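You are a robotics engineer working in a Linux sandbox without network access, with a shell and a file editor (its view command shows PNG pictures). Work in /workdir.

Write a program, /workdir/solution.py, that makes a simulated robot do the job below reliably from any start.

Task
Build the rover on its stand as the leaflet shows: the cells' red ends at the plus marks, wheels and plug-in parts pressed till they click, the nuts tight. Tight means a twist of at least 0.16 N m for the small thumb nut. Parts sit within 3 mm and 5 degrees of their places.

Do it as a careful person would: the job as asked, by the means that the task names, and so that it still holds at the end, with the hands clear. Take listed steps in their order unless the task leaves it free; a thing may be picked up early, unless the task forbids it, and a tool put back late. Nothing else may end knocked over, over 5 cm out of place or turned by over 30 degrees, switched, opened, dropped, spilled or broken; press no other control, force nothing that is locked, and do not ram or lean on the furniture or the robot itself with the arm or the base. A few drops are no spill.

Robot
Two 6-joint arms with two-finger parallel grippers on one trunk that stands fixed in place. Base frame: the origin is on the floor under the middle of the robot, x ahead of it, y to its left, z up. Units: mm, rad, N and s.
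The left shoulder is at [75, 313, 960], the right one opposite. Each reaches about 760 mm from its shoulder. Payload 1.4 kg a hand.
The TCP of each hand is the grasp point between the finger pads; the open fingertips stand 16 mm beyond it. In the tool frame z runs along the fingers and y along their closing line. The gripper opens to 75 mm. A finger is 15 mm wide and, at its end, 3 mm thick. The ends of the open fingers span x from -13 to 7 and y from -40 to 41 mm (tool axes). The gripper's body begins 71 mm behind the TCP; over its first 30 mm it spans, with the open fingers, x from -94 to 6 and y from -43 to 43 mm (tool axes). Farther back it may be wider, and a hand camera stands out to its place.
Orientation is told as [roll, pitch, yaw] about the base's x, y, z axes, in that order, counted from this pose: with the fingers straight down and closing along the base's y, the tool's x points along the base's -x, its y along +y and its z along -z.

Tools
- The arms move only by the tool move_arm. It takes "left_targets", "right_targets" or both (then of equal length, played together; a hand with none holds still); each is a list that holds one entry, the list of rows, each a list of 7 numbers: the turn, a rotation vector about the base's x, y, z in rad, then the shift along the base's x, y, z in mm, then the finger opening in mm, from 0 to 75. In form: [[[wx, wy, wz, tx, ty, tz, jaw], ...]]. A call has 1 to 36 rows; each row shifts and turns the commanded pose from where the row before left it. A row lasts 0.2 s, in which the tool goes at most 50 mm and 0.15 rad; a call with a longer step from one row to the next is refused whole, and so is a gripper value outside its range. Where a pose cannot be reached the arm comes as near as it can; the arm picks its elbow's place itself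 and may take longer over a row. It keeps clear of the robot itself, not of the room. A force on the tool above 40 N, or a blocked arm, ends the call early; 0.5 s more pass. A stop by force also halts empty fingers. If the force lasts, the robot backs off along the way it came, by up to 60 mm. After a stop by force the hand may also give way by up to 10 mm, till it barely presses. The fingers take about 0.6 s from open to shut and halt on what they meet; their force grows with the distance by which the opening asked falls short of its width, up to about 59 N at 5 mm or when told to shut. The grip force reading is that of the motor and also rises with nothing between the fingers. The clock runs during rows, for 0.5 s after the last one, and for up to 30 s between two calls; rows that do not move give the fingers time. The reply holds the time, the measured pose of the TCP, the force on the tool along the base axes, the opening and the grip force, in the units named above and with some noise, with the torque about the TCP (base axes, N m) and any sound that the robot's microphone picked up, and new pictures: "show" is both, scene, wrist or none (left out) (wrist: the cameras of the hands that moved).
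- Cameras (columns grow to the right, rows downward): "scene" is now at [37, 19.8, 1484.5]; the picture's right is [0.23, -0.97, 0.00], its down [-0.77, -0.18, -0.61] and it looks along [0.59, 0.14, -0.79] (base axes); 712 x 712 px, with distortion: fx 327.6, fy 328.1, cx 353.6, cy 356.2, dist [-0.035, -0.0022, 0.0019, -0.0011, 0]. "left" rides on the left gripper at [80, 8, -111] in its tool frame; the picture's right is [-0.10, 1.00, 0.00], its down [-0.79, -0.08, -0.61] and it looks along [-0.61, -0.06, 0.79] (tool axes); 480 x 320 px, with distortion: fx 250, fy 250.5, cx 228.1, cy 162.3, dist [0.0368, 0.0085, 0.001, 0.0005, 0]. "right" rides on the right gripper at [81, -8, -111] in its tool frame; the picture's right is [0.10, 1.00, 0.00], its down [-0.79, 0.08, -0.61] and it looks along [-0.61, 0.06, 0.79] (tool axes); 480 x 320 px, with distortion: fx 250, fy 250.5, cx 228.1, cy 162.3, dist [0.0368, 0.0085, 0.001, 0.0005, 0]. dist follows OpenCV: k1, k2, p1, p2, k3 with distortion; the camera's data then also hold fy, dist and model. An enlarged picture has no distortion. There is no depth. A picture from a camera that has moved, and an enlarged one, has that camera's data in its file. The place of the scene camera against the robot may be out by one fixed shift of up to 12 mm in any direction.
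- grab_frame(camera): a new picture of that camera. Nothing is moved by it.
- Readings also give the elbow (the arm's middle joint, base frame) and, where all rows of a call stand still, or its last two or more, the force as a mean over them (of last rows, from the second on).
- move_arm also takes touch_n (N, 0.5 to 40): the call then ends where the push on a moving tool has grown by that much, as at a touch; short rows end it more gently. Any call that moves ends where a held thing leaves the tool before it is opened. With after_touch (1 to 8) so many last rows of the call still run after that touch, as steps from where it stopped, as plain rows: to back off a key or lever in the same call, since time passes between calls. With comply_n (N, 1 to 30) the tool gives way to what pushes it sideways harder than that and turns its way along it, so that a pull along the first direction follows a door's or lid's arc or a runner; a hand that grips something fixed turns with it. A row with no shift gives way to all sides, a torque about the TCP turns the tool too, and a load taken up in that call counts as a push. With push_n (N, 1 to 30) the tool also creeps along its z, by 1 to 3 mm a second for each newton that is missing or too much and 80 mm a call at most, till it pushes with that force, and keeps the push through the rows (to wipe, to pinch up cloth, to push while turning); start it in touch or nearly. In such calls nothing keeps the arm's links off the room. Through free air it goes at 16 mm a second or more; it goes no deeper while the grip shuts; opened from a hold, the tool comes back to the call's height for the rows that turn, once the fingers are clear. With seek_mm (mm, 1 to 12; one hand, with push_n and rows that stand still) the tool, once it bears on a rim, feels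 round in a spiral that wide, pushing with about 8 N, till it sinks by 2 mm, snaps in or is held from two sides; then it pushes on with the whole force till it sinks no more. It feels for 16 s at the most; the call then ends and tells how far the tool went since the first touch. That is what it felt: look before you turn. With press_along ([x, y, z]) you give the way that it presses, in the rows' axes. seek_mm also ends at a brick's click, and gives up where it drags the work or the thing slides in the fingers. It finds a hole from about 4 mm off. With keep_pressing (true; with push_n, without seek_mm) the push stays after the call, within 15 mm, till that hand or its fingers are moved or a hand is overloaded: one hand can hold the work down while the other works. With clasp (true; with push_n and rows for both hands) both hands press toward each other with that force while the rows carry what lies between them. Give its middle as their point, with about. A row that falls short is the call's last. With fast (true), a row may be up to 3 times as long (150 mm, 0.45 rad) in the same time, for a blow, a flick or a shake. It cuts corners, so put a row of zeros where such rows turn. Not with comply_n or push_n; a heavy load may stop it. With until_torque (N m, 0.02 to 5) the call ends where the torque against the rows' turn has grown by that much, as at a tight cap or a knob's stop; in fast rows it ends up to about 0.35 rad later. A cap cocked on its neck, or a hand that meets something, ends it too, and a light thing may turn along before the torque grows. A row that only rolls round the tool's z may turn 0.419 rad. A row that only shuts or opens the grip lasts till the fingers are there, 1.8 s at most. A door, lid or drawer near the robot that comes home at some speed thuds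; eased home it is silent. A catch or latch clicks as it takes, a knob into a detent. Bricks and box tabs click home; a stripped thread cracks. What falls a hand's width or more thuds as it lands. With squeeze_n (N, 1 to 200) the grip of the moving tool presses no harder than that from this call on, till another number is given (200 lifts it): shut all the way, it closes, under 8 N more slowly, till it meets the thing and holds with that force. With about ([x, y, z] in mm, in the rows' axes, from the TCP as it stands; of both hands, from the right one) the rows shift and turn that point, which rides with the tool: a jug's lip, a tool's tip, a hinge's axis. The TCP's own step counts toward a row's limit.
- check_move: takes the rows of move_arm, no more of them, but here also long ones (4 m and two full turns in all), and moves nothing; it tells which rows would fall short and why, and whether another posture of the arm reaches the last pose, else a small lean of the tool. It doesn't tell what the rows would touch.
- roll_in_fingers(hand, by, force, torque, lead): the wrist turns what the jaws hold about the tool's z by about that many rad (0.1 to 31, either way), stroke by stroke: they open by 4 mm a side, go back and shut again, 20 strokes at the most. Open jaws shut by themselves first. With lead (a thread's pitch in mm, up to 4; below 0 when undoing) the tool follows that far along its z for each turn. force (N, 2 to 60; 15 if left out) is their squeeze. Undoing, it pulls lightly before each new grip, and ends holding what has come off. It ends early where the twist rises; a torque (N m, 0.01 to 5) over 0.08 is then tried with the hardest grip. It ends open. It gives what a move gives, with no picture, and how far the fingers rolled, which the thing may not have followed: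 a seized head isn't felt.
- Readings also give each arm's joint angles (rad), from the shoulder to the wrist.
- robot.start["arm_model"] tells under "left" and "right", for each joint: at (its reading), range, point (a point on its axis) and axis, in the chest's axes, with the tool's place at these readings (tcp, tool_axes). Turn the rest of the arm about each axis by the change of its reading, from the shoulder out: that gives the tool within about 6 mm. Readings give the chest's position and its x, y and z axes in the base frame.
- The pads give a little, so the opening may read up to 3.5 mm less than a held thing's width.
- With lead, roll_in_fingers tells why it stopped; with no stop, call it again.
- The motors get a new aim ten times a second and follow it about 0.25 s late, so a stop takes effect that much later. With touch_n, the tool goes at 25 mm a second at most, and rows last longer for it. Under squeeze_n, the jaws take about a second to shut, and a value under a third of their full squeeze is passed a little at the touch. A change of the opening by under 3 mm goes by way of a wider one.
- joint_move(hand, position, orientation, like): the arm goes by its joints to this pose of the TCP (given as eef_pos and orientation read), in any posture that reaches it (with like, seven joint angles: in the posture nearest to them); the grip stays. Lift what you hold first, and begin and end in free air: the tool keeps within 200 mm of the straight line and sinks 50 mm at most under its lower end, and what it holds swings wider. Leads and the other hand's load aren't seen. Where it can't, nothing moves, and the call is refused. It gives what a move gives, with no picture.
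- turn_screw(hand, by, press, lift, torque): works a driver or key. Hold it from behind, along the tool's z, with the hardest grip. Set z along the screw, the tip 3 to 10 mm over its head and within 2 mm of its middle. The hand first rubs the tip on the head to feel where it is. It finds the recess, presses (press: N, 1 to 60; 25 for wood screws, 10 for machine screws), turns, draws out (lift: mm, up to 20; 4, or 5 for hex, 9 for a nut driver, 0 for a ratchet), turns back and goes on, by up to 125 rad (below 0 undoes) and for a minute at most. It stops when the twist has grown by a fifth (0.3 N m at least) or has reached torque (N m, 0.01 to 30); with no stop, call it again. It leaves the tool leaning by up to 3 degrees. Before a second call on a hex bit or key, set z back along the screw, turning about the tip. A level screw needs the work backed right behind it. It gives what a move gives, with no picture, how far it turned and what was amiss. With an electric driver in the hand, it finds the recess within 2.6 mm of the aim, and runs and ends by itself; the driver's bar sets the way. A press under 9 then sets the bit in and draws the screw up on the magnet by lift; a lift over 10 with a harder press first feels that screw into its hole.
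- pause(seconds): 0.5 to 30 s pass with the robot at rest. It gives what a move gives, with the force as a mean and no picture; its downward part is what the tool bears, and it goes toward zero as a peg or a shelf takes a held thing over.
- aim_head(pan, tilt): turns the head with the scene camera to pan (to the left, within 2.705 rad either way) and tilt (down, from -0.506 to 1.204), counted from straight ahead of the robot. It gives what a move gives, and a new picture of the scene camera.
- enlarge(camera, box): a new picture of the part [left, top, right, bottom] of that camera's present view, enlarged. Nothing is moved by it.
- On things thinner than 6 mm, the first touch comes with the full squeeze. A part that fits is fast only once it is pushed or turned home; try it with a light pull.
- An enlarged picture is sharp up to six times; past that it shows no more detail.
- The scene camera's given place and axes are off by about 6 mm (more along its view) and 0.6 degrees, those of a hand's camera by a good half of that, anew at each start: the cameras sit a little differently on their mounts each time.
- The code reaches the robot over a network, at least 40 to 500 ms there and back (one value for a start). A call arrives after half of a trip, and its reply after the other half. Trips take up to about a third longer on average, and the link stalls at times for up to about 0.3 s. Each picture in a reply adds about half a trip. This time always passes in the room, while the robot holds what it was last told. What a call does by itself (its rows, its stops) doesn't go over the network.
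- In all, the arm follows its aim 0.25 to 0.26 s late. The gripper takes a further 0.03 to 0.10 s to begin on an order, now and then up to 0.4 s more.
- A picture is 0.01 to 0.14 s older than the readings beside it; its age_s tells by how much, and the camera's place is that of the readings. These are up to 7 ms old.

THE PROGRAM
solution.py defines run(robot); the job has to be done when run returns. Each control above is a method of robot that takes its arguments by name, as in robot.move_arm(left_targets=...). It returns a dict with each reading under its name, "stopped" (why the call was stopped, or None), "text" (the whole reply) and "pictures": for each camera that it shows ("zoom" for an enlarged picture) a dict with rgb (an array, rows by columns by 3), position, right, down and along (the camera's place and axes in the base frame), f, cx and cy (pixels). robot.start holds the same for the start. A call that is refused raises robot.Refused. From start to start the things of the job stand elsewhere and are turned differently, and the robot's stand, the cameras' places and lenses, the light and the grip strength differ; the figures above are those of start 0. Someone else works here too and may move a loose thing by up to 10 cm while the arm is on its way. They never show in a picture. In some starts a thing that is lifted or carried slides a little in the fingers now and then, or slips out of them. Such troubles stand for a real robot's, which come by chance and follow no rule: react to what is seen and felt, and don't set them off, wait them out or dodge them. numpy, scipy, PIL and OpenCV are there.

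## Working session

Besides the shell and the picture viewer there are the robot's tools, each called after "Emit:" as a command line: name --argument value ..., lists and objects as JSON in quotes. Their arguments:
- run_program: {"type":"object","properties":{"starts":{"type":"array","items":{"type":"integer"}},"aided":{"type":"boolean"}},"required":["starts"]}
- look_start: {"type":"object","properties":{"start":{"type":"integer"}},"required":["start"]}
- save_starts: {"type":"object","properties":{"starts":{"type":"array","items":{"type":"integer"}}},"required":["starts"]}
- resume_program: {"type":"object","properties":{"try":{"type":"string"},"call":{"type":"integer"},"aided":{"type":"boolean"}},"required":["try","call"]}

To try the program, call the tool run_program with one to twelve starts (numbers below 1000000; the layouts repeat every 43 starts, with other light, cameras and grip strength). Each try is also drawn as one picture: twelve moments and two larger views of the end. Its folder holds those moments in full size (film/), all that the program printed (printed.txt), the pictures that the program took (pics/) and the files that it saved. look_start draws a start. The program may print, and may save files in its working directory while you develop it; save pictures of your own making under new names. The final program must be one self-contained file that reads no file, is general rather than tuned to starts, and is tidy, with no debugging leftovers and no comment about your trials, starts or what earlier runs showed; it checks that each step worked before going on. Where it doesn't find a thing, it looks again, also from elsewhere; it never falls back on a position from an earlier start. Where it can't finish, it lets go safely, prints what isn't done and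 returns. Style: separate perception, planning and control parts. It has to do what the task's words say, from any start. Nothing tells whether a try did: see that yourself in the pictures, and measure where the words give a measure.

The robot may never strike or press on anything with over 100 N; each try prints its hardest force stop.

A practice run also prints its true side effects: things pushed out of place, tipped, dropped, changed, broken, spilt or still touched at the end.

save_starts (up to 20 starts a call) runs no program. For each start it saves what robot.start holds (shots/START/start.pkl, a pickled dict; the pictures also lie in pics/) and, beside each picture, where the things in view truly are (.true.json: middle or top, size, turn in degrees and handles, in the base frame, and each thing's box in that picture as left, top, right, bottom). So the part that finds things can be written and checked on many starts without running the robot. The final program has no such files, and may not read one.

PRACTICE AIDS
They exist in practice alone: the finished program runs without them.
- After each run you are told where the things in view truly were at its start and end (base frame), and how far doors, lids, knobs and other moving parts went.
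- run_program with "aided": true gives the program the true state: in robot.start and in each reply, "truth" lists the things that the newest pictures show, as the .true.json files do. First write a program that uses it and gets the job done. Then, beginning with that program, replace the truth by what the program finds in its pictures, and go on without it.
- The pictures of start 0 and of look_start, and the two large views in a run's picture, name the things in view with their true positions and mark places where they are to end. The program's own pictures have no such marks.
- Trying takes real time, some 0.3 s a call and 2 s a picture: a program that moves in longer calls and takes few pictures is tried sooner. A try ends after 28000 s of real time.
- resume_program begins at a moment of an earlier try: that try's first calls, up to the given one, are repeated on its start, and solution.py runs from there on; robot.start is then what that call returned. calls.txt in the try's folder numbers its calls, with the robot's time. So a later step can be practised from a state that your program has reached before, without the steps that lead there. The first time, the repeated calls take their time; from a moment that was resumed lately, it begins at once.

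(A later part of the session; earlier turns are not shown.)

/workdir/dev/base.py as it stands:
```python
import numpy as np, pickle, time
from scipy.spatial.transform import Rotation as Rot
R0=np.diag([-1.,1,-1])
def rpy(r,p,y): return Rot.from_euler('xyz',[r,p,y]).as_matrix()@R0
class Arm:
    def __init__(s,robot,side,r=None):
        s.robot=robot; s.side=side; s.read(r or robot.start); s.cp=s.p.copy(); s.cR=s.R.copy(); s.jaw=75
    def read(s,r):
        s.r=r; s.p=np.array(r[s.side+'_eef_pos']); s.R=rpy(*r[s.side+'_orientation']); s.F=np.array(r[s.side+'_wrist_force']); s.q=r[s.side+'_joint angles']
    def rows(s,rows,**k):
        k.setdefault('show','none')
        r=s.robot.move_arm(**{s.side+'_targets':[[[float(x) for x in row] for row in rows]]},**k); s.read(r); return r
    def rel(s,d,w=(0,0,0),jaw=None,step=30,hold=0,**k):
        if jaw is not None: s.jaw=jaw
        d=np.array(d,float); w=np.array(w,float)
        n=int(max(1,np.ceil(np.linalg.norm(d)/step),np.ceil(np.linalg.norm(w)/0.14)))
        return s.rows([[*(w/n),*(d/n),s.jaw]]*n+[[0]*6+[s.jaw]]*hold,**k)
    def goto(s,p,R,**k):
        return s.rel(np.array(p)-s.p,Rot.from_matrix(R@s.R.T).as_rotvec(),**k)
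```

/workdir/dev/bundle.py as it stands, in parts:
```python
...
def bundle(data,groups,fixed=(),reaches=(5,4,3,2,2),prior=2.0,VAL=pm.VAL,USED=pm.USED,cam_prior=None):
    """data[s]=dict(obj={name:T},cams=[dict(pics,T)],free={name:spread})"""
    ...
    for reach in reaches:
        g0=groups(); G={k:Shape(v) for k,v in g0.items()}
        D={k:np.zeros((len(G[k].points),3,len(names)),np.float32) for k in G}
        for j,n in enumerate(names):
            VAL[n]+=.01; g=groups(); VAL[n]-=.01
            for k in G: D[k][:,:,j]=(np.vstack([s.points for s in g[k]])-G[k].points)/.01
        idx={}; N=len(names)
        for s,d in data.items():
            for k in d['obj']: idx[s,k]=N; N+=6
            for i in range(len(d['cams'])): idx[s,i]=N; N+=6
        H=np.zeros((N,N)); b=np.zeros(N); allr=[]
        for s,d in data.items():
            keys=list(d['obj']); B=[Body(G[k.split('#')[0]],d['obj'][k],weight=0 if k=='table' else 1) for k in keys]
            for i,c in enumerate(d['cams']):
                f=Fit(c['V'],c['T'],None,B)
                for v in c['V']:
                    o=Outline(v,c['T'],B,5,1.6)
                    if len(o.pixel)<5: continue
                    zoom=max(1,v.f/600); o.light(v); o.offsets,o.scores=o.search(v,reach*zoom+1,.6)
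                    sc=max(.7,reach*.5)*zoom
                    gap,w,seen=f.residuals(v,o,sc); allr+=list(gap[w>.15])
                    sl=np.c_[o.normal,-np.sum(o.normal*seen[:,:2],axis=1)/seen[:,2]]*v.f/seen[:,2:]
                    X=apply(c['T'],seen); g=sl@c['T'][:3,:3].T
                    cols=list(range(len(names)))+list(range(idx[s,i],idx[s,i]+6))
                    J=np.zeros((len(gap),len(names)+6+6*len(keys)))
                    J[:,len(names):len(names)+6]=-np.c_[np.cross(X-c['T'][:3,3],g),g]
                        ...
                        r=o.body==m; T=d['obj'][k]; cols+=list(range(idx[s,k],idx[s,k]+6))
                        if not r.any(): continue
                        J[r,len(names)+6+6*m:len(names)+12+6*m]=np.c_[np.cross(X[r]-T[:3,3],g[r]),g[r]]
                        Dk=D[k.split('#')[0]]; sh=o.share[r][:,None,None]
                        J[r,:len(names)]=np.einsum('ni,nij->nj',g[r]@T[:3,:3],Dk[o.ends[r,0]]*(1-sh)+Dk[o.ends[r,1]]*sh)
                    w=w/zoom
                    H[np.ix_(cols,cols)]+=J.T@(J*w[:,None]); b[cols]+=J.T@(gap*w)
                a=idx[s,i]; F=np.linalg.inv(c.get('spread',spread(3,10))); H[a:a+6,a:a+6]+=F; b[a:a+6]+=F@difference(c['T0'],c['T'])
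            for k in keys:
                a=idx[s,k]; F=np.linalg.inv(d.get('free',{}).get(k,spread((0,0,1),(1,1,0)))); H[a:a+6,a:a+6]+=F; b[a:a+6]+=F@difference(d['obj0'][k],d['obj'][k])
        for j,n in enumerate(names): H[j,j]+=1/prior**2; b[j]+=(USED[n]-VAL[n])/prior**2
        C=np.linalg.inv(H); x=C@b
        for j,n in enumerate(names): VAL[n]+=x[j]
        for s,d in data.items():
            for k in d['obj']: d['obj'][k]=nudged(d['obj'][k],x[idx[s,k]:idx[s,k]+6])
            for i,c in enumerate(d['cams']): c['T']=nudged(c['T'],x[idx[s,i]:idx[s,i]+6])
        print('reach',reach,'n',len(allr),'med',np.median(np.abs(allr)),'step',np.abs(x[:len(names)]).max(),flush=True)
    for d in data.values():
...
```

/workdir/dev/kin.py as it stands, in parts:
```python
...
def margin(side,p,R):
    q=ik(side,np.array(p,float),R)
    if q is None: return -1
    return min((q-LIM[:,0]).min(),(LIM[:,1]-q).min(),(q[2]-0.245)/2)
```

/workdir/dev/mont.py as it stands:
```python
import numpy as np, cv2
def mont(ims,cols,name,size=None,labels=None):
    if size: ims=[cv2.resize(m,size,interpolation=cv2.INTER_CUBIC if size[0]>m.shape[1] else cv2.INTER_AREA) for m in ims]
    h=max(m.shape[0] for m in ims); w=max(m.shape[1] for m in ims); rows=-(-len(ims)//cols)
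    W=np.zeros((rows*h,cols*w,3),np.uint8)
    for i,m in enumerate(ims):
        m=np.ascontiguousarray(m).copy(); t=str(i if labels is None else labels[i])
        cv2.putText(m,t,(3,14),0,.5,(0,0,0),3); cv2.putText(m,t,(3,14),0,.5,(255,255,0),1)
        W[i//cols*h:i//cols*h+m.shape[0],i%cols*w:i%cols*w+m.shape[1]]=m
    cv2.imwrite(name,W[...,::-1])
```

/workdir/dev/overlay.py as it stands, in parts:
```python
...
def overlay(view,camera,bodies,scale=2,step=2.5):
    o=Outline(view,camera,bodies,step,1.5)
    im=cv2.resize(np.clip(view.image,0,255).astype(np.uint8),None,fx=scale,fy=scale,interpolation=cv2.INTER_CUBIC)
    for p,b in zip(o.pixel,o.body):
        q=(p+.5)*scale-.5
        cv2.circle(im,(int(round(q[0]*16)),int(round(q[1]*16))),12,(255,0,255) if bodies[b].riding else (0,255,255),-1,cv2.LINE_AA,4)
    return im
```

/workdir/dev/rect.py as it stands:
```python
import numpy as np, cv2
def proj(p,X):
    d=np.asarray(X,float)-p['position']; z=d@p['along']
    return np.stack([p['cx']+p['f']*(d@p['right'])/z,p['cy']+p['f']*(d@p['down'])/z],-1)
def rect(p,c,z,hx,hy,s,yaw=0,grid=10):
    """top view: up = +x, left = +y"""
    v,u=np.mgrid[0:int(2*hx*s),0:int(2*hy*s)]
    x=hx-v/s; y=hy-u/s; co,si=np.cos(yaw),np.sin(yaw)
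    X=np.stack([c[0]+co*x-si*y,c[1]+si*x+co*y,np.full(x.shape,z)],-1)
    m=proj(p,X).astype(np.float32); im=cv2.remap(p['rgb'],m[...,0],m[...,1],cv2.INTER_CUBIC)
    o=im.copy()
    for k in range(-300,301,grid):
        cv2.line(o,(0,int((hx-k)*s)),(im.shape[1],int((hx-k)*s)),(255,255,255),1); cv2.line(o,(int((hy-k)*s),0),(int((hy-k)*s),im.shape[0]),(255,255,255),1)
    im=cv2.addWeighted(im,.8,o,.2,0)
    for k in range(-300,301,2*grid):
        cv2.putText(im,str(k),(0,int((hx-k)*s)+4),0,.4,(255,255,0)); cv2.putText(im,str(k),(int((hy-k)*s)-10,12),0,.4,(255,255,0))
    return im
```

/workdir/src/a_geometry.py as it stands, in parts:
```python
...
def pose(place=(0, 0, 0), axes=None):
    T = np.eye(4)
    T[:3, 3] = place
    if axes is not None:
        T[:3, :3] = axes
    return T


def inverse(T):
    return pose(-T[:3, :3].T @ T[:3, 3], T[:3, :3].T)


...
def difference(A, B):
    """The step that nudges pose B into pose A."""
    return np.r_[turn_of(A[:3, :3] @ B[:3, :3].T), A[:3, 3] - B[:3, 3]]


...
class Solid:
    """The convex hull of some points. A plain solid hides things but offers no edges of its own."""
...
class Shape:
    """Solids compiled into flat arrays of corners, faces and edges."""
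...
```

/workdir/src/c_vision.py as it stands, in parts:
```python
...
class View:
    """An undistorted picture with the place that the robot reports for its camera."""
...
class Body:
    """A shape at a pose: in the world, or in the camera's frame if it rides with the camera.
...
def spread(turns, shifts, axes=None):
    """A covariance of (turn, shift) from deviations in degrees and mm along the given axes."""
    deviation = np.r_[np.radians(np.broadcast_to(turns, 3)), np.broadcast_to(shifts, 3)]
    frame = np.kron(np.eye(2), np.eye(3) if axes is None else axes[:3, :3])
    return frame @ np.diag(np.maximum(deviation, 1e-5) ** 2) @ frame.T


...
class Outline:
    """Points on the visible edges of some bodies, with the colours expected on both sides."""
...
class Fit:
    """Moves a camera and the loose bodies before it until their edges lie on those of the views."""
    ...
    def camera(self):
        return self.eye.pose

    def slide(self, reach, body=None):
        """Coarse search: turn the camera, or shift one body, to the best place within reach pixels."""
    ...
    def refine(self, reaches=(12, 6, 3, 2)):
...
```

```bash
cd /workdir; cat > solution.py <<'EOF'
import sys,os,time; sys.path.insert(0,'/workdir/dev')
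from base import *
from kin import *
from rect import proj
def run(robot):
    L=Arm(robot,'left'); R=Arm(robot,'right'); log=[]
    park={'left':[230,480,1020],'right':[230,-480,1020]}
    for A in (L,R): A.goto(park[A.side],rpy(0,0,0),step=45)
    r=robot.aim_head(pan=0,tilt=1.0); p=r['pictures']['scene']
    def zoom(cam,p,X,half,tag,A):
        u,v=proj(p,X); z=(X-p['position'])@p['along']; h=half*p['f']/z; hw=h*(1 if cam=='scene' else 1.5)
        H,W=p['rgb'].shape[:2]
        u=np.clip(u,hw,W-hw); v=np.clip(v,h,H-h)
        r=robot.enlarge(camera=cam,box=[int(u-hw),int(v-h),int(u+hw),int(v+h)])
        log.append((tag,r['pictures']['zoom'],A.r[A.side+'_gripper_width'],(A.side,A.q,A.p,A.R)))
    for A,sg in ((L,1),(R,-1)):
        A.goto([330,sg*230,900],rpy(0,0,0),step=45)
        for jaw in (75,40,12,0):
            A.rel([0,0,0],jaw=jaw,hold=3); print(A.r[A.side+'_gripper_width'],A.r[A.side+'_grasp_force'])
            q=robot.grab_frame(camera=A.side)['pictures'][A.side]
            log.append(('own',q,A.r[A.side+'_gripper_width'],(A.side,A.q,A.p,A.R)))
            r=robot.enlarge(camera=A.side,box=[110,100,350,260]); log.append(('ownz',r['pictures']['zoom'],A.r[A.side+'_gripper_width'],(A.side,A.q,A.p,A.R)))
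        A.rel([0,0,60],jaw=40)
        d=np.array([.54,0,-.84]); n=np.array([.84,0,.54]); z=np.array([0,-sg,0.])
        for ang in (0,-np.pi/2,np.pi/2,np.pi,.8,-.8):
            x=np.cos(ang)*n+np.sin(ang)*d; Rt=np.c_[x,np.cross(z,x),z]; P=np.array([300,-sg*60,1060.])
            print(sg,ang,margin(A.side,P,Rt))
            if margin(A.side,P,Rt)<.03: continue
            A.goto(P,Rt,step=45); A.rel([0,0,0])
            zoom('scene',p,A.p-A.R[:,2]*90,150,'side',A); zoom('scene',p,A.p-A.R[:,2]*30,65,'sidez',A)
        A.goto([300,sg*200,1020],rpy(0,0,0),step=45); A.goto(park[A.side],rpy(0,0,0),step=45)
    pickle.dump(log,open('log.pkl','wb'))
EOF
```

```text
(no output)
```

Emit:
run_program --starts '[3,16]'

```text
start 3: the program ran to its end; ended at 83 s after 59 calls; force stops 0; side effects: none; picture: runs/006_start3/film.png
truly, at the start (base frame, mm): gear motor middle [415.0, 165.0, 762.0], turned -91.0 degrees; gear motor middle [254.0, -188.0, 762.0], turned -88.0 degrees; spacer middle [555.0, 282.0, 754.0], turned -91.0 degrees; spacer middle [472.0, 277.0, 764.0], turned -118.0 degrees; spacer middle [500.0, 150.0, 764.0], turned -90.0 degrees; rover deck middle [438.0, -289.0, 769.0], turned -89.0 degrees; rover cell middle [281.0, 270.0, 759.0], turned -90.0 degrees; rover cell middle [336.0, 270.0, 759.0], turned -90.0 degrees; ball caster middle [232.0, 122.0, 753.0], turned 17.0 degrees; line sensor middle [345.0, 145.0, 760.0], turned -90.0 degrees; drive wheel middle [419.0, 280.0, 778.0], turned -180.0 degrees; drive wheel middle [272.0, -313.0, 778.0], turned -179.0 degrees; small thumb nut middle [324.0, -157.0, 756.0], turned -89.0 degrees; small thumb nut middle [325.0, -217.0, 756.0], turned -89.0 degrees; small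 thumb nut middle [326.0, -277.0, 756.0], turned -89.0 degrees; control module middle [381.0, -167.0, 760.0], turned -89.0 degrees
truly, at the end (base frame, mm): gear motor middle [415.0, 165.0, 762.0], turned -91.0 degrees; gear motor middle [254.0, -188.0, 762.0], turned -88.0 degrees; spacer middle [555.0, 282.0, 754.0], turned -91.0 degrees; spacer middle [472.0, 277.0, 764.0], turned -118.0 degrees; spacer middle [500.0, 150.0, 764.0], turned -90.0 degrees; rover deck middle [438.0, -289.0, 769.0], turned -89.0 degrees; rover cell middle [281.0, 270.0, 759.0], turned -90.0 degrees; rover cell middle [336.0, 270.0, 759.0], turned -90.0 degrees; ball caster middle [232.0, 122.0, 753.0], turned 17.0 degrees; line sensor middle [345.0, 145.0, 760.0], turned -90.0 degrees; drive wheel middle [419.0, 280.0, 778.0], turned -180.0 degrees; drive wheel middle [272.0, -313.0, 778.0], turned -179.0 degrees; small thumb nut middle [324.0, -157.0, 756.0], turned -89.0 degrees; small thumb nut middle [325.0, -217.0, 756.0], turned -89.0 degrees; small thumb nut middle [326.0, -277.0, 756.0], turned -89.0 degrees; control module middle [381.0, -167.0, 760.0], turned -89.0 degrees
75.3 0.0
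39.9 0.0
12.1 0.0
0.0 44.3
1 0 -0.08313380662852321
1 -1.5707963267948966 -0.5112551737561661
1 1.5707963267948966 0.6355073471537791
1 3.141592653589793 0.5753090452520512
1 0.8 0.5217025771301187
1 -0.8 -0.8831338066285235
74.9 0.1
39.9 0.0
11.9 0.2
0.2 44.4
-1 0 -0.08313380662852321
-1 -1.5707963267948966 -0.5112551737561661
-1 1.5707963267948966 0.6355073471537791
-1 3.141592653589793 0.5753090452520512
-1 0.8 0.5217025771301187
-1 -0.8 -0.8831338066285235

start 16: the program ran to its end; ended at 69 s after 59 calls; force stops 0; side effects: none; picture: runs/006_start16/film.png
truly, at the start (base frame, mm): gear motor middle [415.0, 214.0, 762.0], turned -91.0 degrees; gear motor middle [267.0, -123.0, 762.0], turned -93.0 degrees; spacer middle [466.0, 312.0, 764.0], turned -1.0 degrees; spacer middle [567.0, 332.0, 754.0], turned -80.0 degrees; spacer middle [500.0, 200.0, 764.0], turned -90.0 degrees; rover deck middle [441.0, -239.0, 769.0], turned -94.0 degrees; rover cell middle [281.0, 320.0, 759.0], turned -90.0 degrees; rover cell middle [336.0, 320.0, 759.0], turned -90.0 degrees; ball caster middle [219.0, 178.0, 753.0], turned 158.0 degrees; line sensor middle [345.0, 195.0, 760.0], turned -90.0 degrees; drive wheel middle [419.0, 330.0, 778.0], turned -180.0 degrees; drive wheel middle [274.0, -249.0, 778.0], turned 176.0 degrees; small thumb nut middle [338.0, -98.0, 756.0], turned -94.0 degrees; small thumb nut middle [334.0, -158.0, 756.0], turned -94.0 degrees; small thumb nut middle [330.0, -218.0, 756.0], turned -94.0 degrees; control module middle [395.0, -112.0, 760.0], turned -94.0 degrees
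truly, at the end (base frame, mm): gear motor middle [415.0, 214.0, 762.0], turned -91.0 degrees; gear motor middle [267.0, -123.0, 762.0], turned -93.0 degrees; spacer middle [466.0, 312.0, 764.0], turned -1.0 degrees; spacer middle [567.0, 332.0, 754.0], turned -80.0 degrees; spacer middle [500.0, 200.0, 764.0], turned -90.0 degrees; rover deck middle [441.0, -239.0, 769.0], turned -94.0 degrees; rover cell middle [281.0, 320.0, 759.0], turned -90.0 degrees; rover cell middle [336.0, 320.0, 759.0], turned -90.0 degrees; ball caster middle [219.0, 178.0, 753.0], turned 158.0 degrees; line sensor middle [345.0, 195.0, 760.0], turned -90.0 degrees; drive wheel middle [419.0, 330.0, 778.0], turned -180.0 degrees; drive wheel middle [274.0, -249.0, 778.0], turned 176.0 degrees; small thumb nut middle [338.0, -98.0, 756.0], turned -94.0 degrees; small thumb nut middle [334.0, -158.0, 756.0], turned -94.0 degrees; small thumb nut middle [330.0, -218.0, 756.0], turned -94.0 degrees; control module middle [395.0, -112.0, 760.0], turned -94.0 degrees
74.8 0.0
40.0 0.0
11.9 0.0
0.0 42.7
1 0 -0.08313380662852321
1 -1.5707963267948966 -0.5112551737561661
1 1.5707963267948966 0.6355073471537791
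1 3.141592653589793 0.5753090452520512
1 0.8 0.5217025771301187
1 -0.8 -0.8831338066285235
74.8 0.0
40.0 0.2
12.2 0.0
0.2 42.7
-1 0 -0.08313380662852321
-1 -1.5707963267948966 -0.5112551737561661
-1 1.5707963267948966 0.6355073471537791
-1 3.141592653589793 0.5753090452520512
-1 0.8 0.5217025771301187
-1 -0.8 -0.8831338066285235
```

```bash
cd /workdir; cat runs/006_start3/printed.txt | head -12; python3 - <<'EOF'
import sys,pickle; sys.path.insert(0,'dev')
from mont import *
log=pickle.load(open(f'runs/006_start3/log.pkl','rb'))
ii=[i for i,l in enumerate(log) if l[0] in('own','ownz') and l[3][0]=='left']
mont([log[i][1]['rgb'] for i in ii],4,'tmp/a.png',labels=ii)
ii=[i for i,l in enumerate(log) if l[0] in('side','sidez')]
mont([log[i][1]['rgb'] for i in ii][:12],4,'tmp/b.png',labels=ii,size=(480,480))
EOF
```

```text
75.3 0.0
39.9 0.0
12.1 0.0
0.0 44.3
1 0 -0.08313380662852321
1 -1.5707963267948966 -0.5112551737561661
1 1.5707963267948966 0.6355073471537791
1 3.141592653589793 0.5753090452520512
1 0.8 0.5217025771301187
1 -0.8 -0.8831338066285235
74.9 0.1
39.9 0.0
```

View /workdir/tmp/a.png

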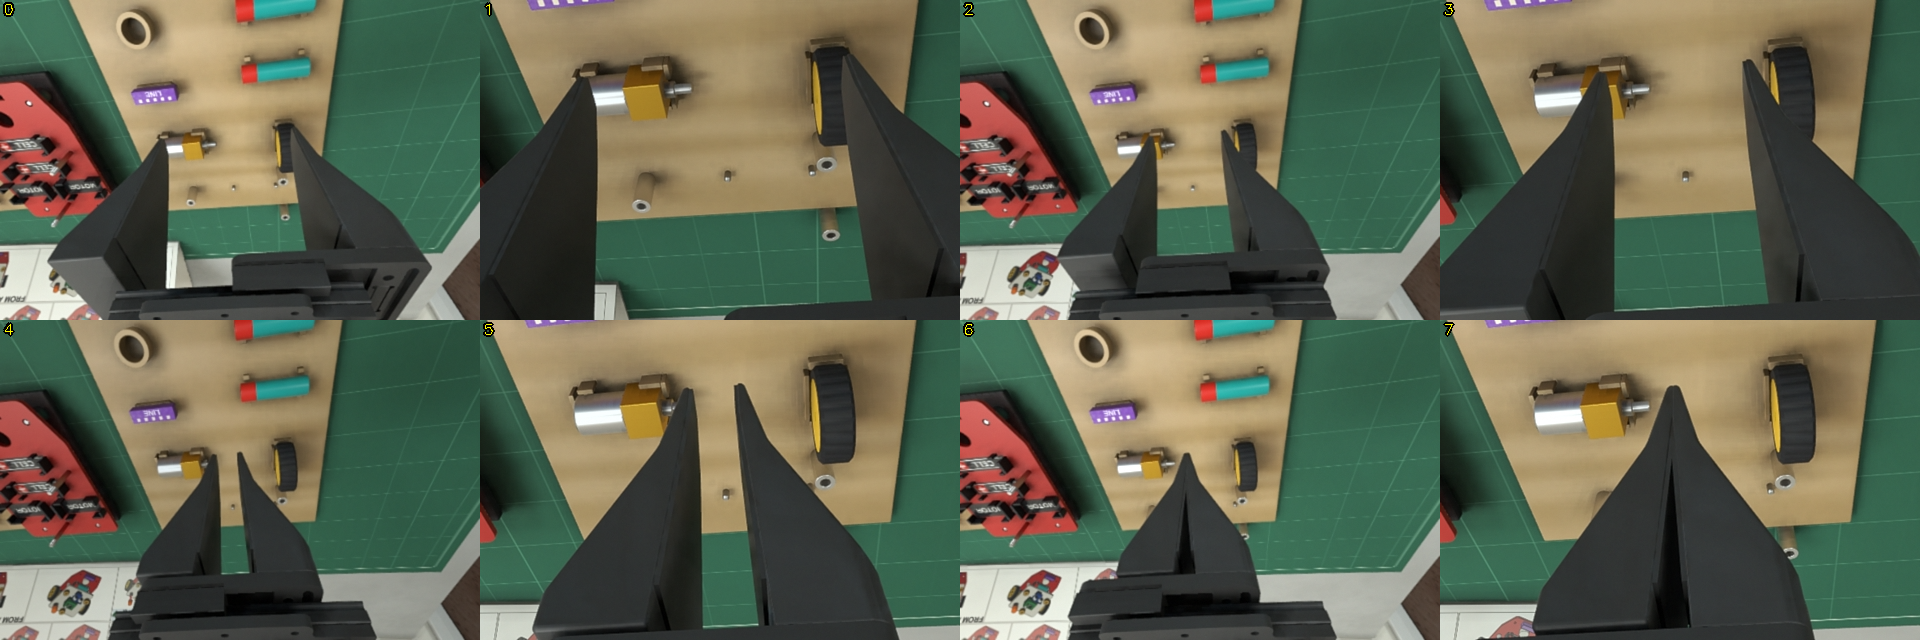

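View /workdir/tmp/b.png

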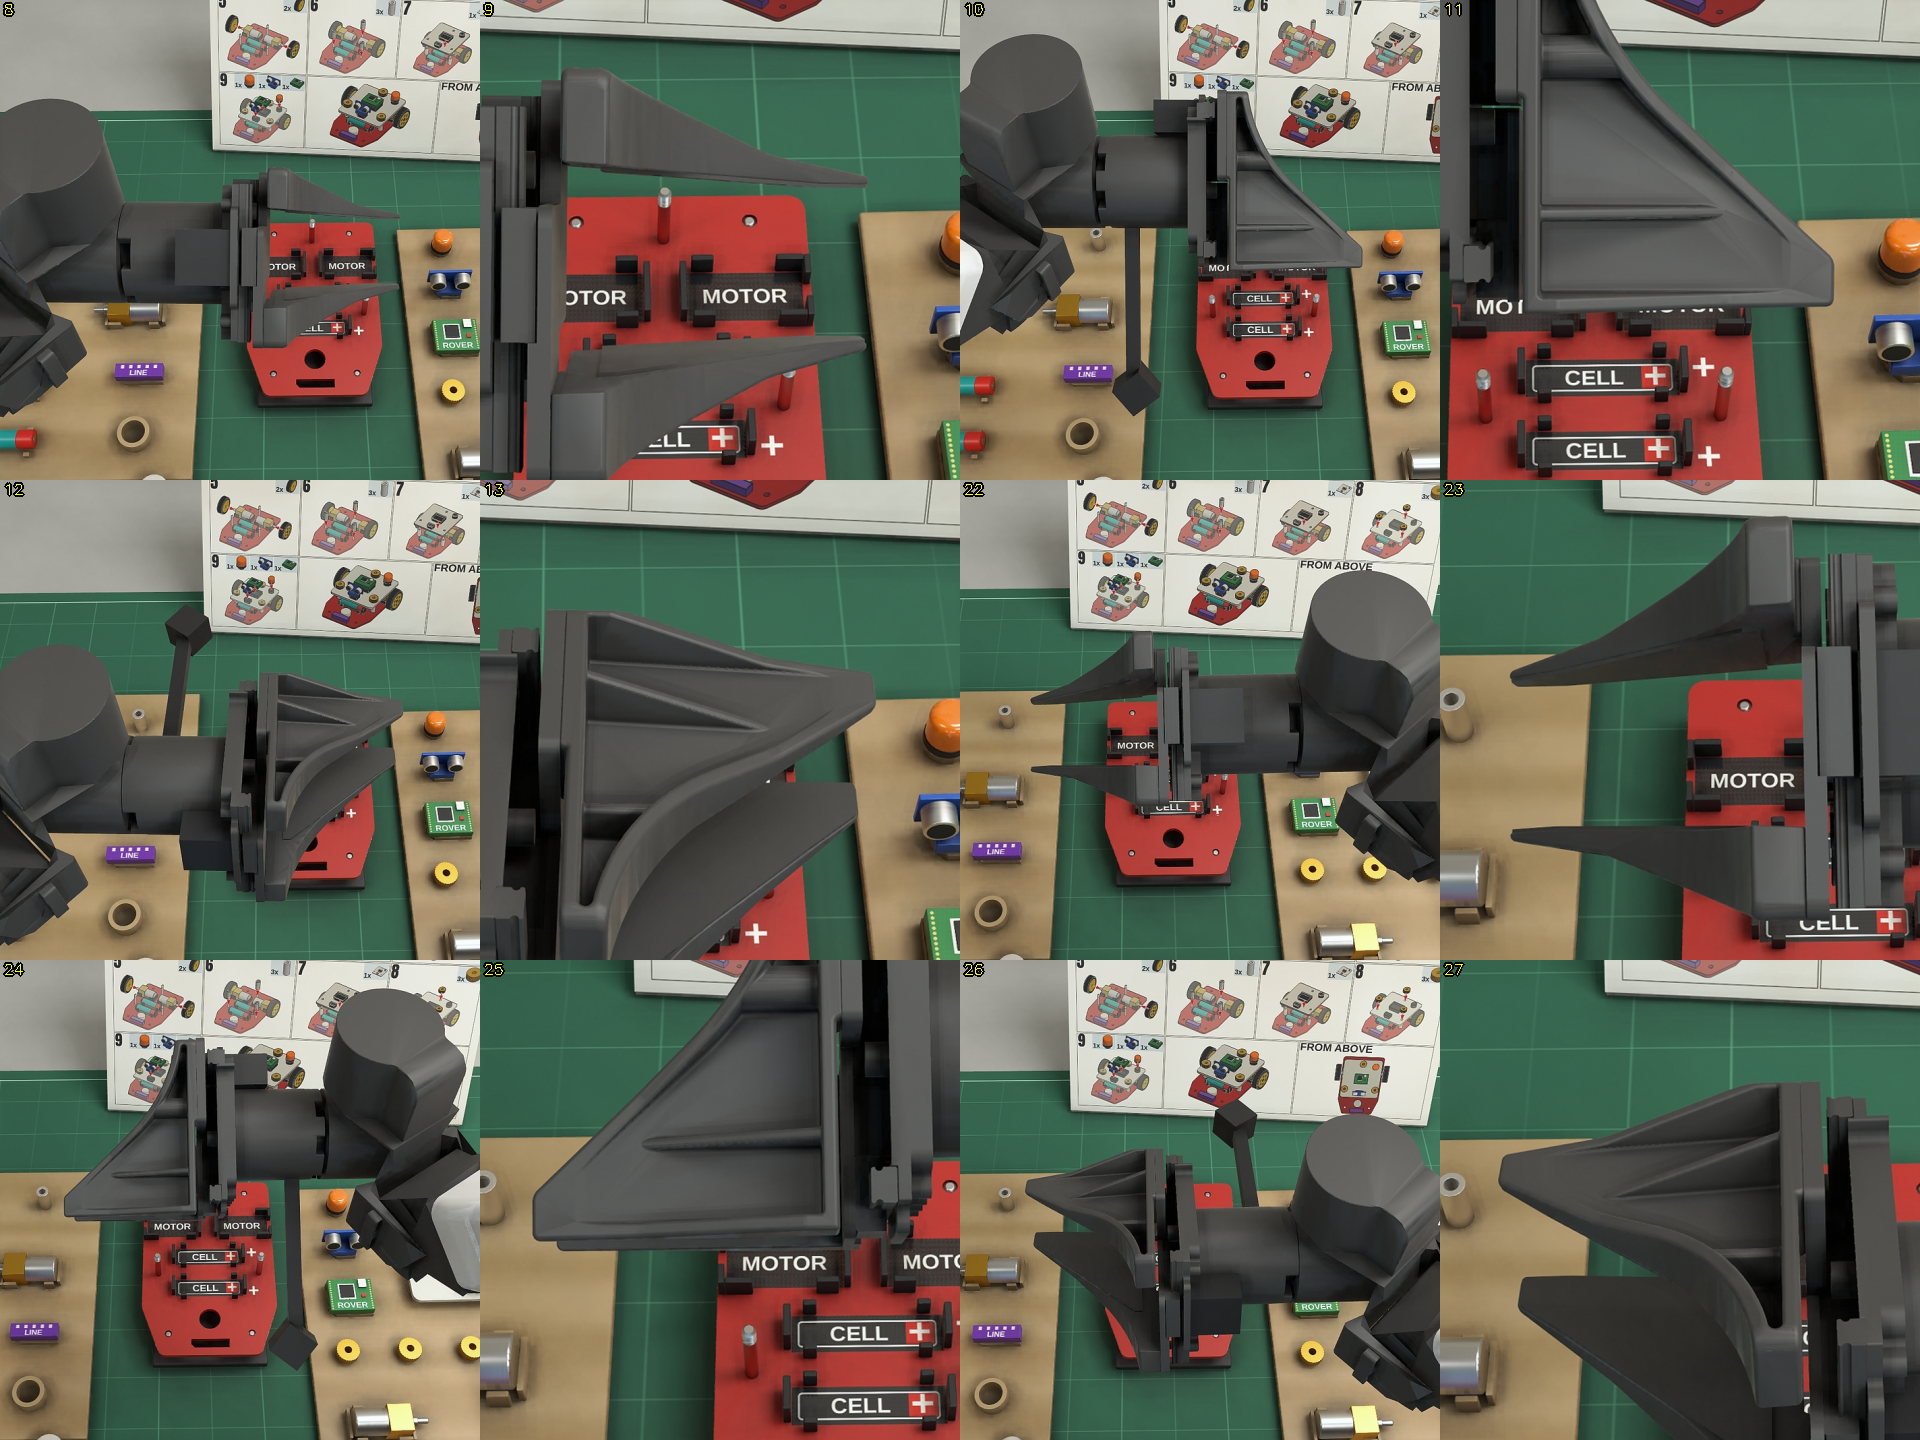

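```bash
cd /workdir; cat > tmp/finger.py <<'EOF'
import sys,pickle,json; sys.path[:0]=['dev','src']
from bundle import *; from overlay import *; from mont import mont
VAL={};USED={}
def P(n,d): USED[n]=d; return VAL.get(n,d)
DARK=(52,52,54)
def finger():
    secs=[]
    for k,(z,x0,x1,y0,y1) in enumerate([(16,-5,4.5,0.2,2.2),(13,-9,6.3,0,3.2),(-12,-33,6.3,.8,7.5),(-42,-61,6.3,2,19),(-58,-90,6.3,2.5,25),(-68,-92,6.3,2.5,25)]):
        z=P(f'z{k}',z); x0=P(f'xa{k}',x0); x1=P(f'xb{k}',x1); y0=P(f'ya{k}',y0); y1=P(f'yb{k}',y1)
        secs.append([(x,y,z) for x in (x0,x1) for y in (y0,y1)])
    return [Solid(secs[k]+secs[k+1],DARK) for k in range(5)]
def groups():
    F=finger()
    return {'f1':F,'f2':[Solid(s.points*[1,-1,1],DARK) for s in F],'body':[box(-94,6,-43,43,-100,-68,None,plain=True)],'table':[box(-3000,3000,-3000,3000,0,1,(125,120,100),plain=True,shiny=True)]}
if __name__=='__main__':
    G={k:Shape(v) for k,v in groups().items()}
    data={}; ims=[]
    def add(key,pics,T,jaw,own):
        V=[View(p) for p in pics]; cam=inverse(T)@V[0].reported
        obj={'f1':pose((0,jaw/2,0)),'f2':pose((0,-jaw/2,0)),'body':np.eye(4),'table':cam@pose((0,0,1000))}
        B=[Body(G[k],t,weight=0 if k in('table','body') else 1) for k,t in obj.items()]
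        sp=spread(.35,3) if own else spread(3,50)
        if own: f=Fit(V[:1],cam,sp,B).refine((20,12,6)); f.views=V; f.refine((6,3))
        else:
            # turn about the hand rather than the camera
            for b in B[1:3]: b.leader=B[0]
            B[0].spread=spread(4,10)
            f=Fit(V[:1],cam,None,B).slide(60,B[0]).refine((20,12,12,6)); f.views=V; f.refine((12,6,3))
            f.eye.pose=obj['f1']@inverse(B[0].pose)@cam; obj['table']=f.camera@pose((0,0,1000))
            B=[Body(G[k],t,weight=0 if k in('table','body') else 1) for k,t in obj.items()]
        print(key,round(f.eye.support,2),difference(f.camera,cam)*[57,57,57,1,1,1] if own else '')
        data[key]=dict(obj=obj,free={k:spread(0,0) for k in obj},cams=[dict(pics=pics,T=f.camera,T0=cam if own else f.camera,spread=sp)])
    for s in (3,16):
        log=pickle.load(open(f'runs/006_start{s}/log.pkl','rb'))
        for i in range(0,len(log),2):
            l=log[i]; add((s,i,l[3][0],l[2]),[l[1],log[i+1][1]],pose(l[3][2],l[3][3]),l[2],l[0]=='own')
    r=bundle(data,groups,fixed=('z0','xb1','z5','z1'),reaches=(8,6,5,4,3,3,2,2),prior=2,VAL=VAL,USED=USED)
    print('; '.join(f'{n} {v:.2f}'+('?' if e>.3 else '') for n,(v,e) in r.items()))
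    G={k:Shape(v) for k,v in groups().items()}
    for k,d in data.items():
        c=d['cams'][0]; B=[Body(G[n],t,weight=0 if n in('table','body') else 1) for n,t in d['obj'].items()]
        if c['spread'][3,3]<100: print(k,difference(c['T'],c['T0'])*[57,57,57,1,1,1])
        if k[0]==3 and k[1] in (0,2,4,8,10,12): ims.append(overlay(View(c['pics'][1]),c['T'],B,1,4))
    mont(ims,3,'tmp/a.png'); json.dump(VAL,open('tmp/fval.json','w'))
EOF
time python3 tmp/finger.py | tail -19
```

```text
reach 2 n 10342 med 0.45330034010112286 step 0.7916784178376033
reach 2 n 10415 med 0.4322733208537102 step 0.6220784471655897
xa0 -5.18; xb0 4.54; ya0 0.43; yb0 2.40; xa1 -8.05; ya1 -0.13; yb1 2.48; z2 -11.49; xa2 -29.71; xb2 5.47; ya2 0.76; yb2 7.09; z3 -40.34; xa3 -56.92; xb3 4.93; ya3 2.76; yb3 19.59; z4 -56.37; xa4 -88.80?; xb4 5.49; ya4 3.36; yb4 25.56; xa5 -84.80?; xb5 4.69; ya5 4.49; yb5 25.65
(3, 0, 'left', 75.3) [ 0.07  0.11 -0.07  1.19  0.96 -1.88]
(3, 2, 'left', 39.9) [ 0.21 -0.02 -0.07  1.11  0.97 -1.18]
(3, 4, 'left', 12.1) [ 0.33 -0.13  0.3   3.26  2.32 -4.3 ]
(3, 6, 'left', 0.0) [ 0.26  0.06 -0.24  5.55  1.55 -5.13]
(3, 14, 'right', 74.9) [-0.2  -0.03  0.24  0.3  -1.92  0.05]
(3, 16, 'right', 39.9) [-0.22 -0.21  0.22  1.03 -1.94  0.25]
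(3, 18, 'right', 11.9) [-0.57 -0.46 -0.24  3.01 -3.78 -2.09]
(3, 20, 'right', 0.2) [-0.32  0.11  0.19  4.31 -2.62 -2.64]
(16, 0, 'left', 74.8) [ 0.07  0.27  0.06  1.51 -0.43 -2.17]
(16, 2, 'left', 40.0) [-0.16 -0.05 -0.2   2.54 -1.54 -2.08]
(16, 4, 'left', 11.9) [-0.15 -0.06 -0.14  2.76 -1.5  -2.86]
(16, 6, 'left', 0.0) [0.26 0.21 0.92 2.03 0.72 0.22]
(16, 14, 'right', 74.8) [-0.2   0.45  0.03 -1.53 -0.6   4.65]
(16, 16, 'right', 40.0) [-0.27  0.19  0.13 -0.9  -0.75  4.57]
(16, 18, 'right', 12.2) [-0.24  0.22 -0.16  0.46 -1.48  2.23]
(16, 20, 'right', 0.2) [-0.38  0.46  0.17  4.58 -1.59 -1.57]
real	0m22.443s
user	0m29.296s
sys	0m2.010s
```

View /workdir/tmp/a.png

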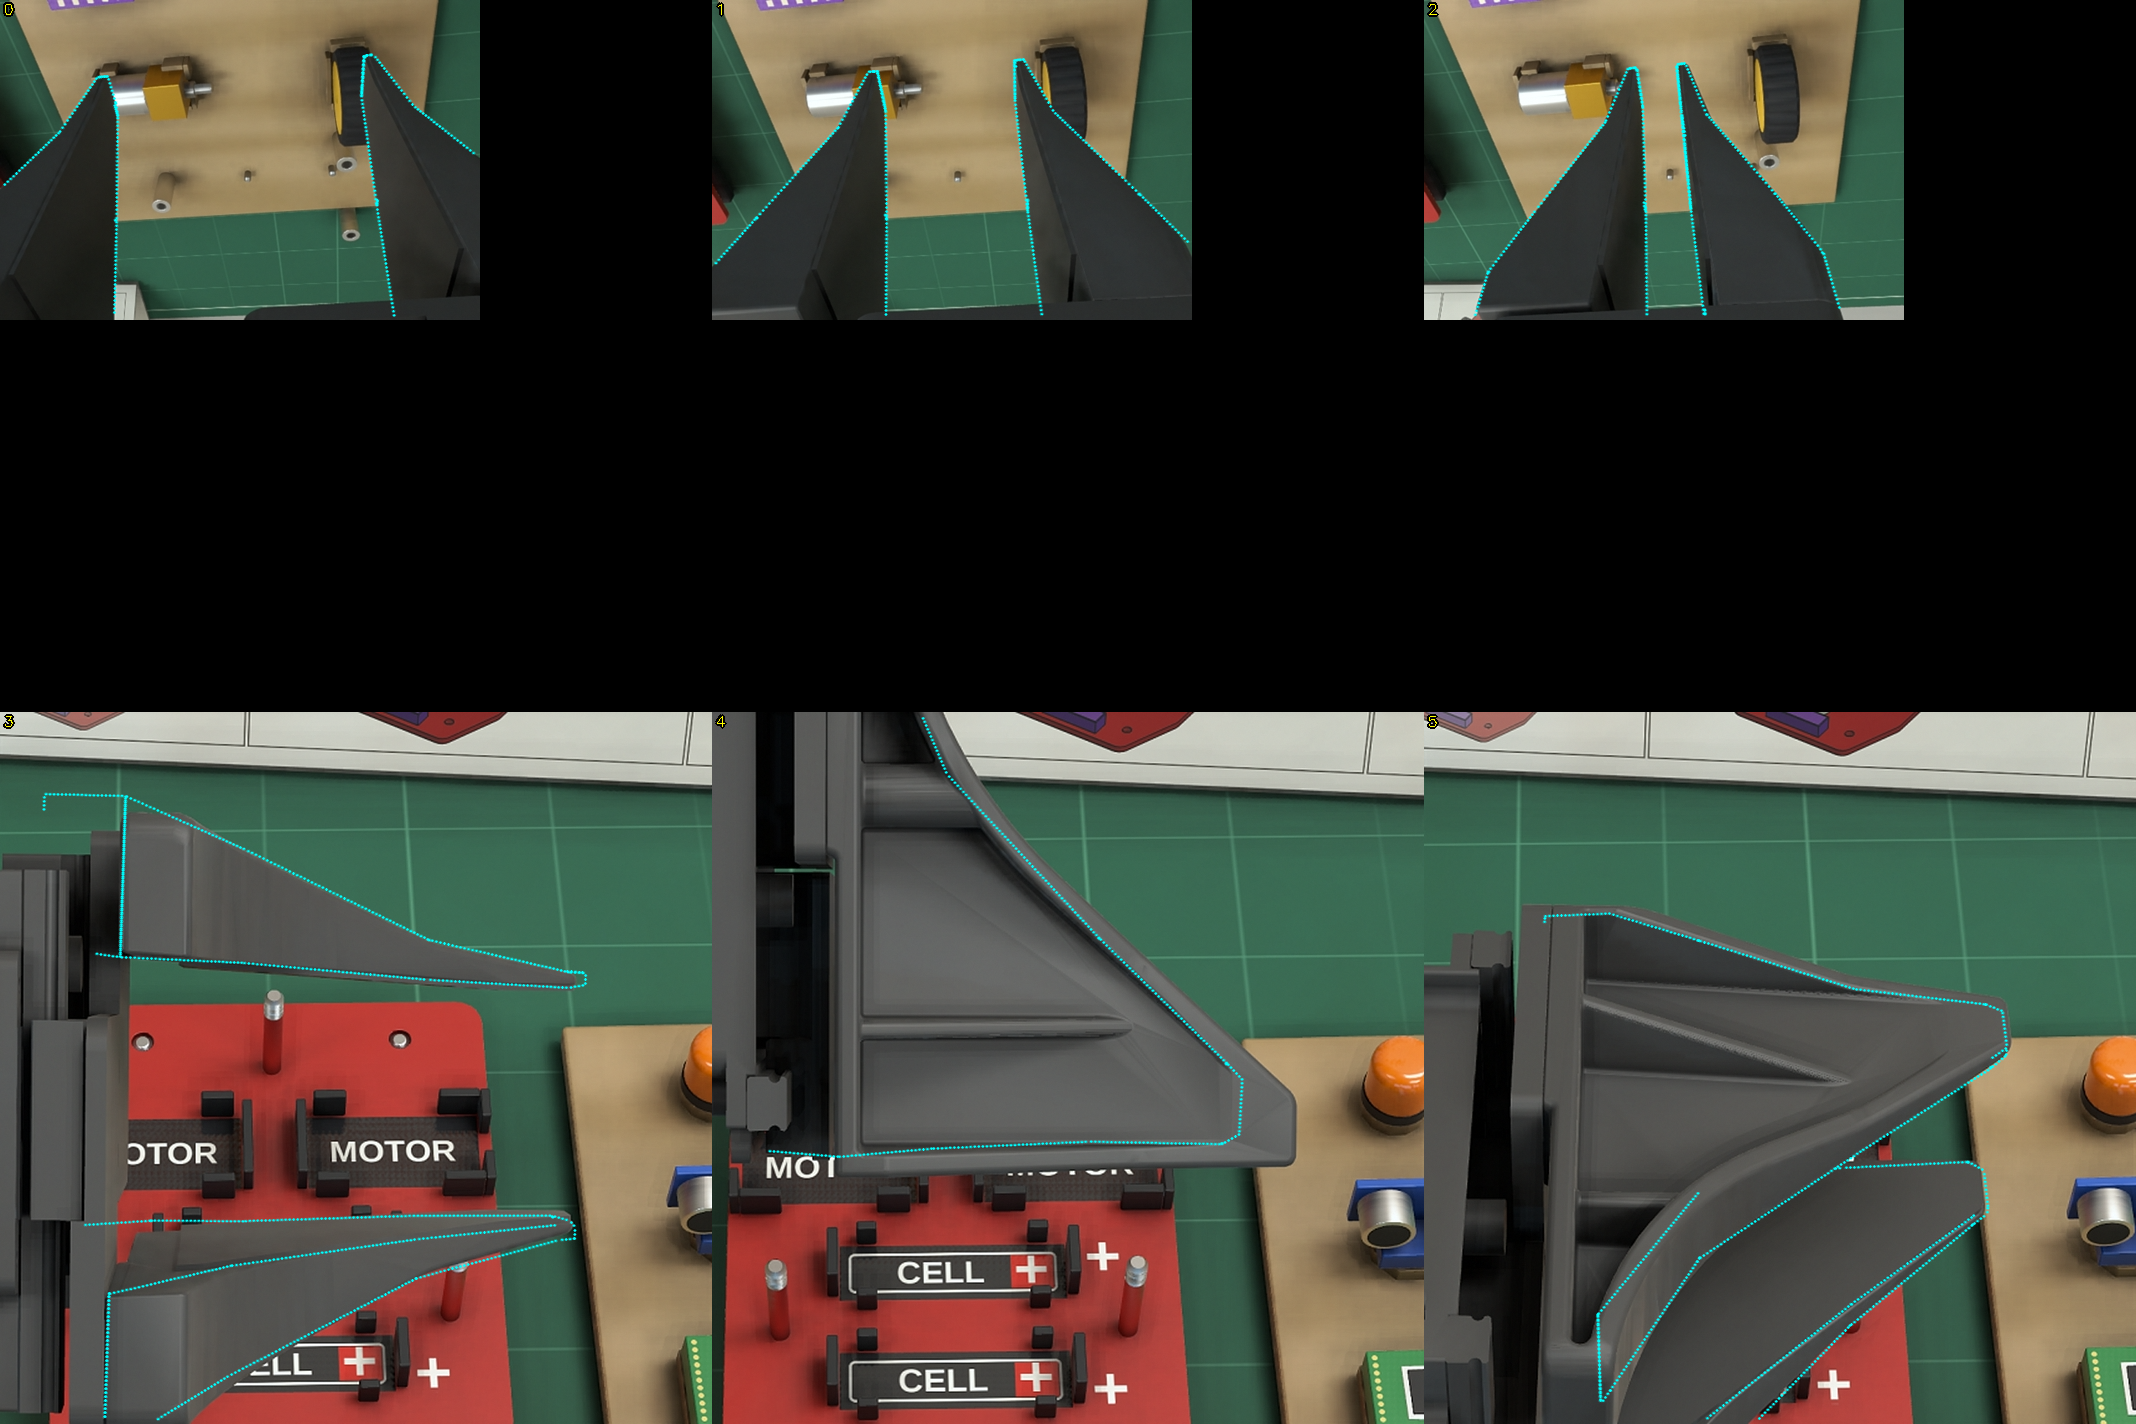

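```bash
cd /workdir; python3 - <<'EOF'
s=open('dev/bundle.py').read()
s=s.replace("""                f=Fit(c['V'],c['T'],None,B)
                for v in c['V']:
                    o=Outline(v,c['T'],B,5,1.6)
""","""                for vi,v in enumerate(c['V']):
                    if 'only' in c: keys=c['only'][vi]; B=[Body(G[k.split('#')[0]],d['obj'][k],weight=0 if k in('table','body') else 1) for k in keys]
                    f=Fit(c['V'],c['T'],None,B)
                    o=Outline(v,c['T'],B,5,1.6)
""").replace("            for k in keys:\n                a=idx[s,k]","            for k in d['obj']:\n                a=idx[s,k]")
open('dev/bundle.py','w').write(s)
s=open('tmp/finger.py').read()
s=s.replace("[(16,-5,4.5,0.2,2.2),(13,-9,6.3,0,3.2),(-12,-33,6.3,.8,7.5),(-42,-61,6.3,2,19),(-58,-90,6.3,2.5,25),(-68,-92,6.3,2.5,25)]","[(16,-5,5,0.2,2.2),(14,-7.5,6.3,0,2.8),(-12,-32.5,6.3,.8,7.5),(-42,-62,6.3,2.8,20),(-54,-86,6.3,3.3,25),(-68,-88,6.3,3.5,25)]")
s=s[:s.index("if __name__")]+'''
if __name__=='__main__':
    G={k:Shape(v) for k,v in groups().items()}
    data={}; ims=[]
    for s in (3,16):
        log=pickle.load(open(f'runs/006_start{s}/log.pkl','rb'))
        for side in ('left','right'):
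            ll=[l for l in log if l[0] in('own','ownz') and l[3][0]==side]
            cam=inverse(pose(ll[0][3][2],ll[0][3][3]))@View(ll[0][1]).reported
            obj={'body':np.eye(4),'table':cam@pose((0,0,1000))}; only=[]
            for i,l in enumerate(ll):
                obj[f'f1#{i//2}']=pose((0,[75,40,12,0][i//2]/2,0)); obj[f'f2#{i//2}']=pose((0,-[75,40,12,0][i//2]/2,0)); only.append(['body','table',f'f1#{i//2}',f'f2#{i//2}'])
            B=[Body(G[k.split('#')[0]],obj[k],weight=0 if k in('table','body') else 1) for k in only[0]]
            f=Fit([View(ll[0][1])],cam,spread(.35,3),B).refine((20,12,6,3))
            data[s,side]=dict(obj=obj,free={k:spread(0,0) for k in obj},cams=[dict(pics=[l[1] for l in ll],only=only,T=f.camera,T0=cam,spread=spread(.2,2))])
    for s in range(20):
        d=pickle.load(open(f'shots/{s}/start.pkl','rb')); import base
        for side in ('left','right'):
            p=d['pictures'][side]; cam=inverse(pose(d[side+'_eef_pos'],base.rpy(*d[side+'_orientation'])))@View(p).reported
            obj={'f1':pose((0,37.5,0)),'f2':pose((0,-37.5,0)),'body':np.eye(4),'table':cam@pose((0,0,1000))}
            B=[Body(G[k],t,weight=0 if k in('table','body') else 1) for k,t in obj.items()]
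            f=Fit([View(p)],cam,spread(.35,3),B).refine((20,12,6,3))
            if f.eye.support>.5: data[s,side,0]=dict(obj=obj,free={k:spread(0,0) for k in obj},cams=[dict(pics=[p],only=[list(obj)],T=f.camera,T0=cam,spread=spread(.2,2))])
    r=bundle(data,groups,fixed=('z0','xb1','z5','xa0','xa2','xa4','xa5','xb2','xb4'),reaches=(6,5,4,3,3,2,2,2),prior=1,VAL=VAL,USED=USED)
    print('; '.join(f'{n} {v:.2f}'+('?' if e>.3 else '') for n,(v,e) in r.items()))
    E=[]
    for k,d in data.items():
        c=d['cams'][0]; e=difference(c['T'],c['T0'])*[57,57,57,1,1,1]; E.append(e)
        if k[0] in (1,3,14,16): print(k,e,c['T0'][:3,3])
    print(len(E),np.mean(E,0),np.std(E,0))
'''
open('tmp/finger.py','w').write(s)
EOF
time python3 tmp/finger.py | tail -16
```

```text
reach 2 n 8973 med 0.25700993835926056 step 0.13283655766916247
reach 2 n 8954 med 0.25632860511541367 step 0.12779274970232546
xb0 4.73?; ya0 0.32; yb0 2.20?; z1 14.26; xa1 -6.06; ya1 -0.15; yb1 2.45; z2 -13.35; ya2 0.90; yb2 7.52; z3 -40.61; xa3 -57.24?; xb3 5.65; ya3 3.18; yb3 19.62; z4 -53.84; ya4 3.28; yb4 24.33; xb5 6.43; ya5 3.89; yb5 24.32
(3, 'left') [ 0.17  0.07  0.06  1.34  1.42 -0.86] [  79.82    7.56 -110.98]
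(3, 'right') [-0.26 -0.15  0.06  1.04 -2.44  0.23] [  80.3    -7.44 -111.64]
(16, 'left') [ 0.    0.14 -0.15  2.35 -0.97 -1.72] [  80.16    7.13 -110.95]
(16, 'right') [-0.28  0.32  0.01 -0.74 -0.78  4.98] [  79.78   -7.98 -111.63]
(1, 'left', 0) [ 0.1   0.05  0.11  3.15 -3.86 -0.51] [  79.83    7.44 -110.53]
(1, 'right', 0) [-0.05  0.12 -0.02 -2.89  0.17  3.11] [  80.03   -7.54 -111.34]
(3, 'left', 0) [ 0.07  0.05 -0.08  1.59  1.05 -1.06] [  79.62    7.33 -110.95]
(3, 'right', 0) [-0.13  0.01  0.13  0.57 -1.71  1.44] [  80.04   -7.68 -111.73]
(14, 'left', 0) [ 0.15 -0.11 -0.1  -5.43  1.07  1.09] [  79.62    8.23 -110.76]
(14, 'right', 0) [ 0.07  0.03  0.01  1.24 -1.1  -2.13] [  80.19   -7.26 -111.55]
(16, 'left', 0) [-0.08  0.06  0.06  1.96 -0.63 -0.17] [  80.13    7.14 -110.84]
(16, 'right', 0) [-0.14  0.16  0.12 -0.59 -0.58  4.42] [  80.16   -7.74 -111.4 ]
44 [-0.03  0.04 -0.   -0.62 -0.08  0.76] [0.16 0.08 0.1  2.69 2.16 2.16]
real	0m18.593s
user	0m20.671s
sys	0m1.749s
```

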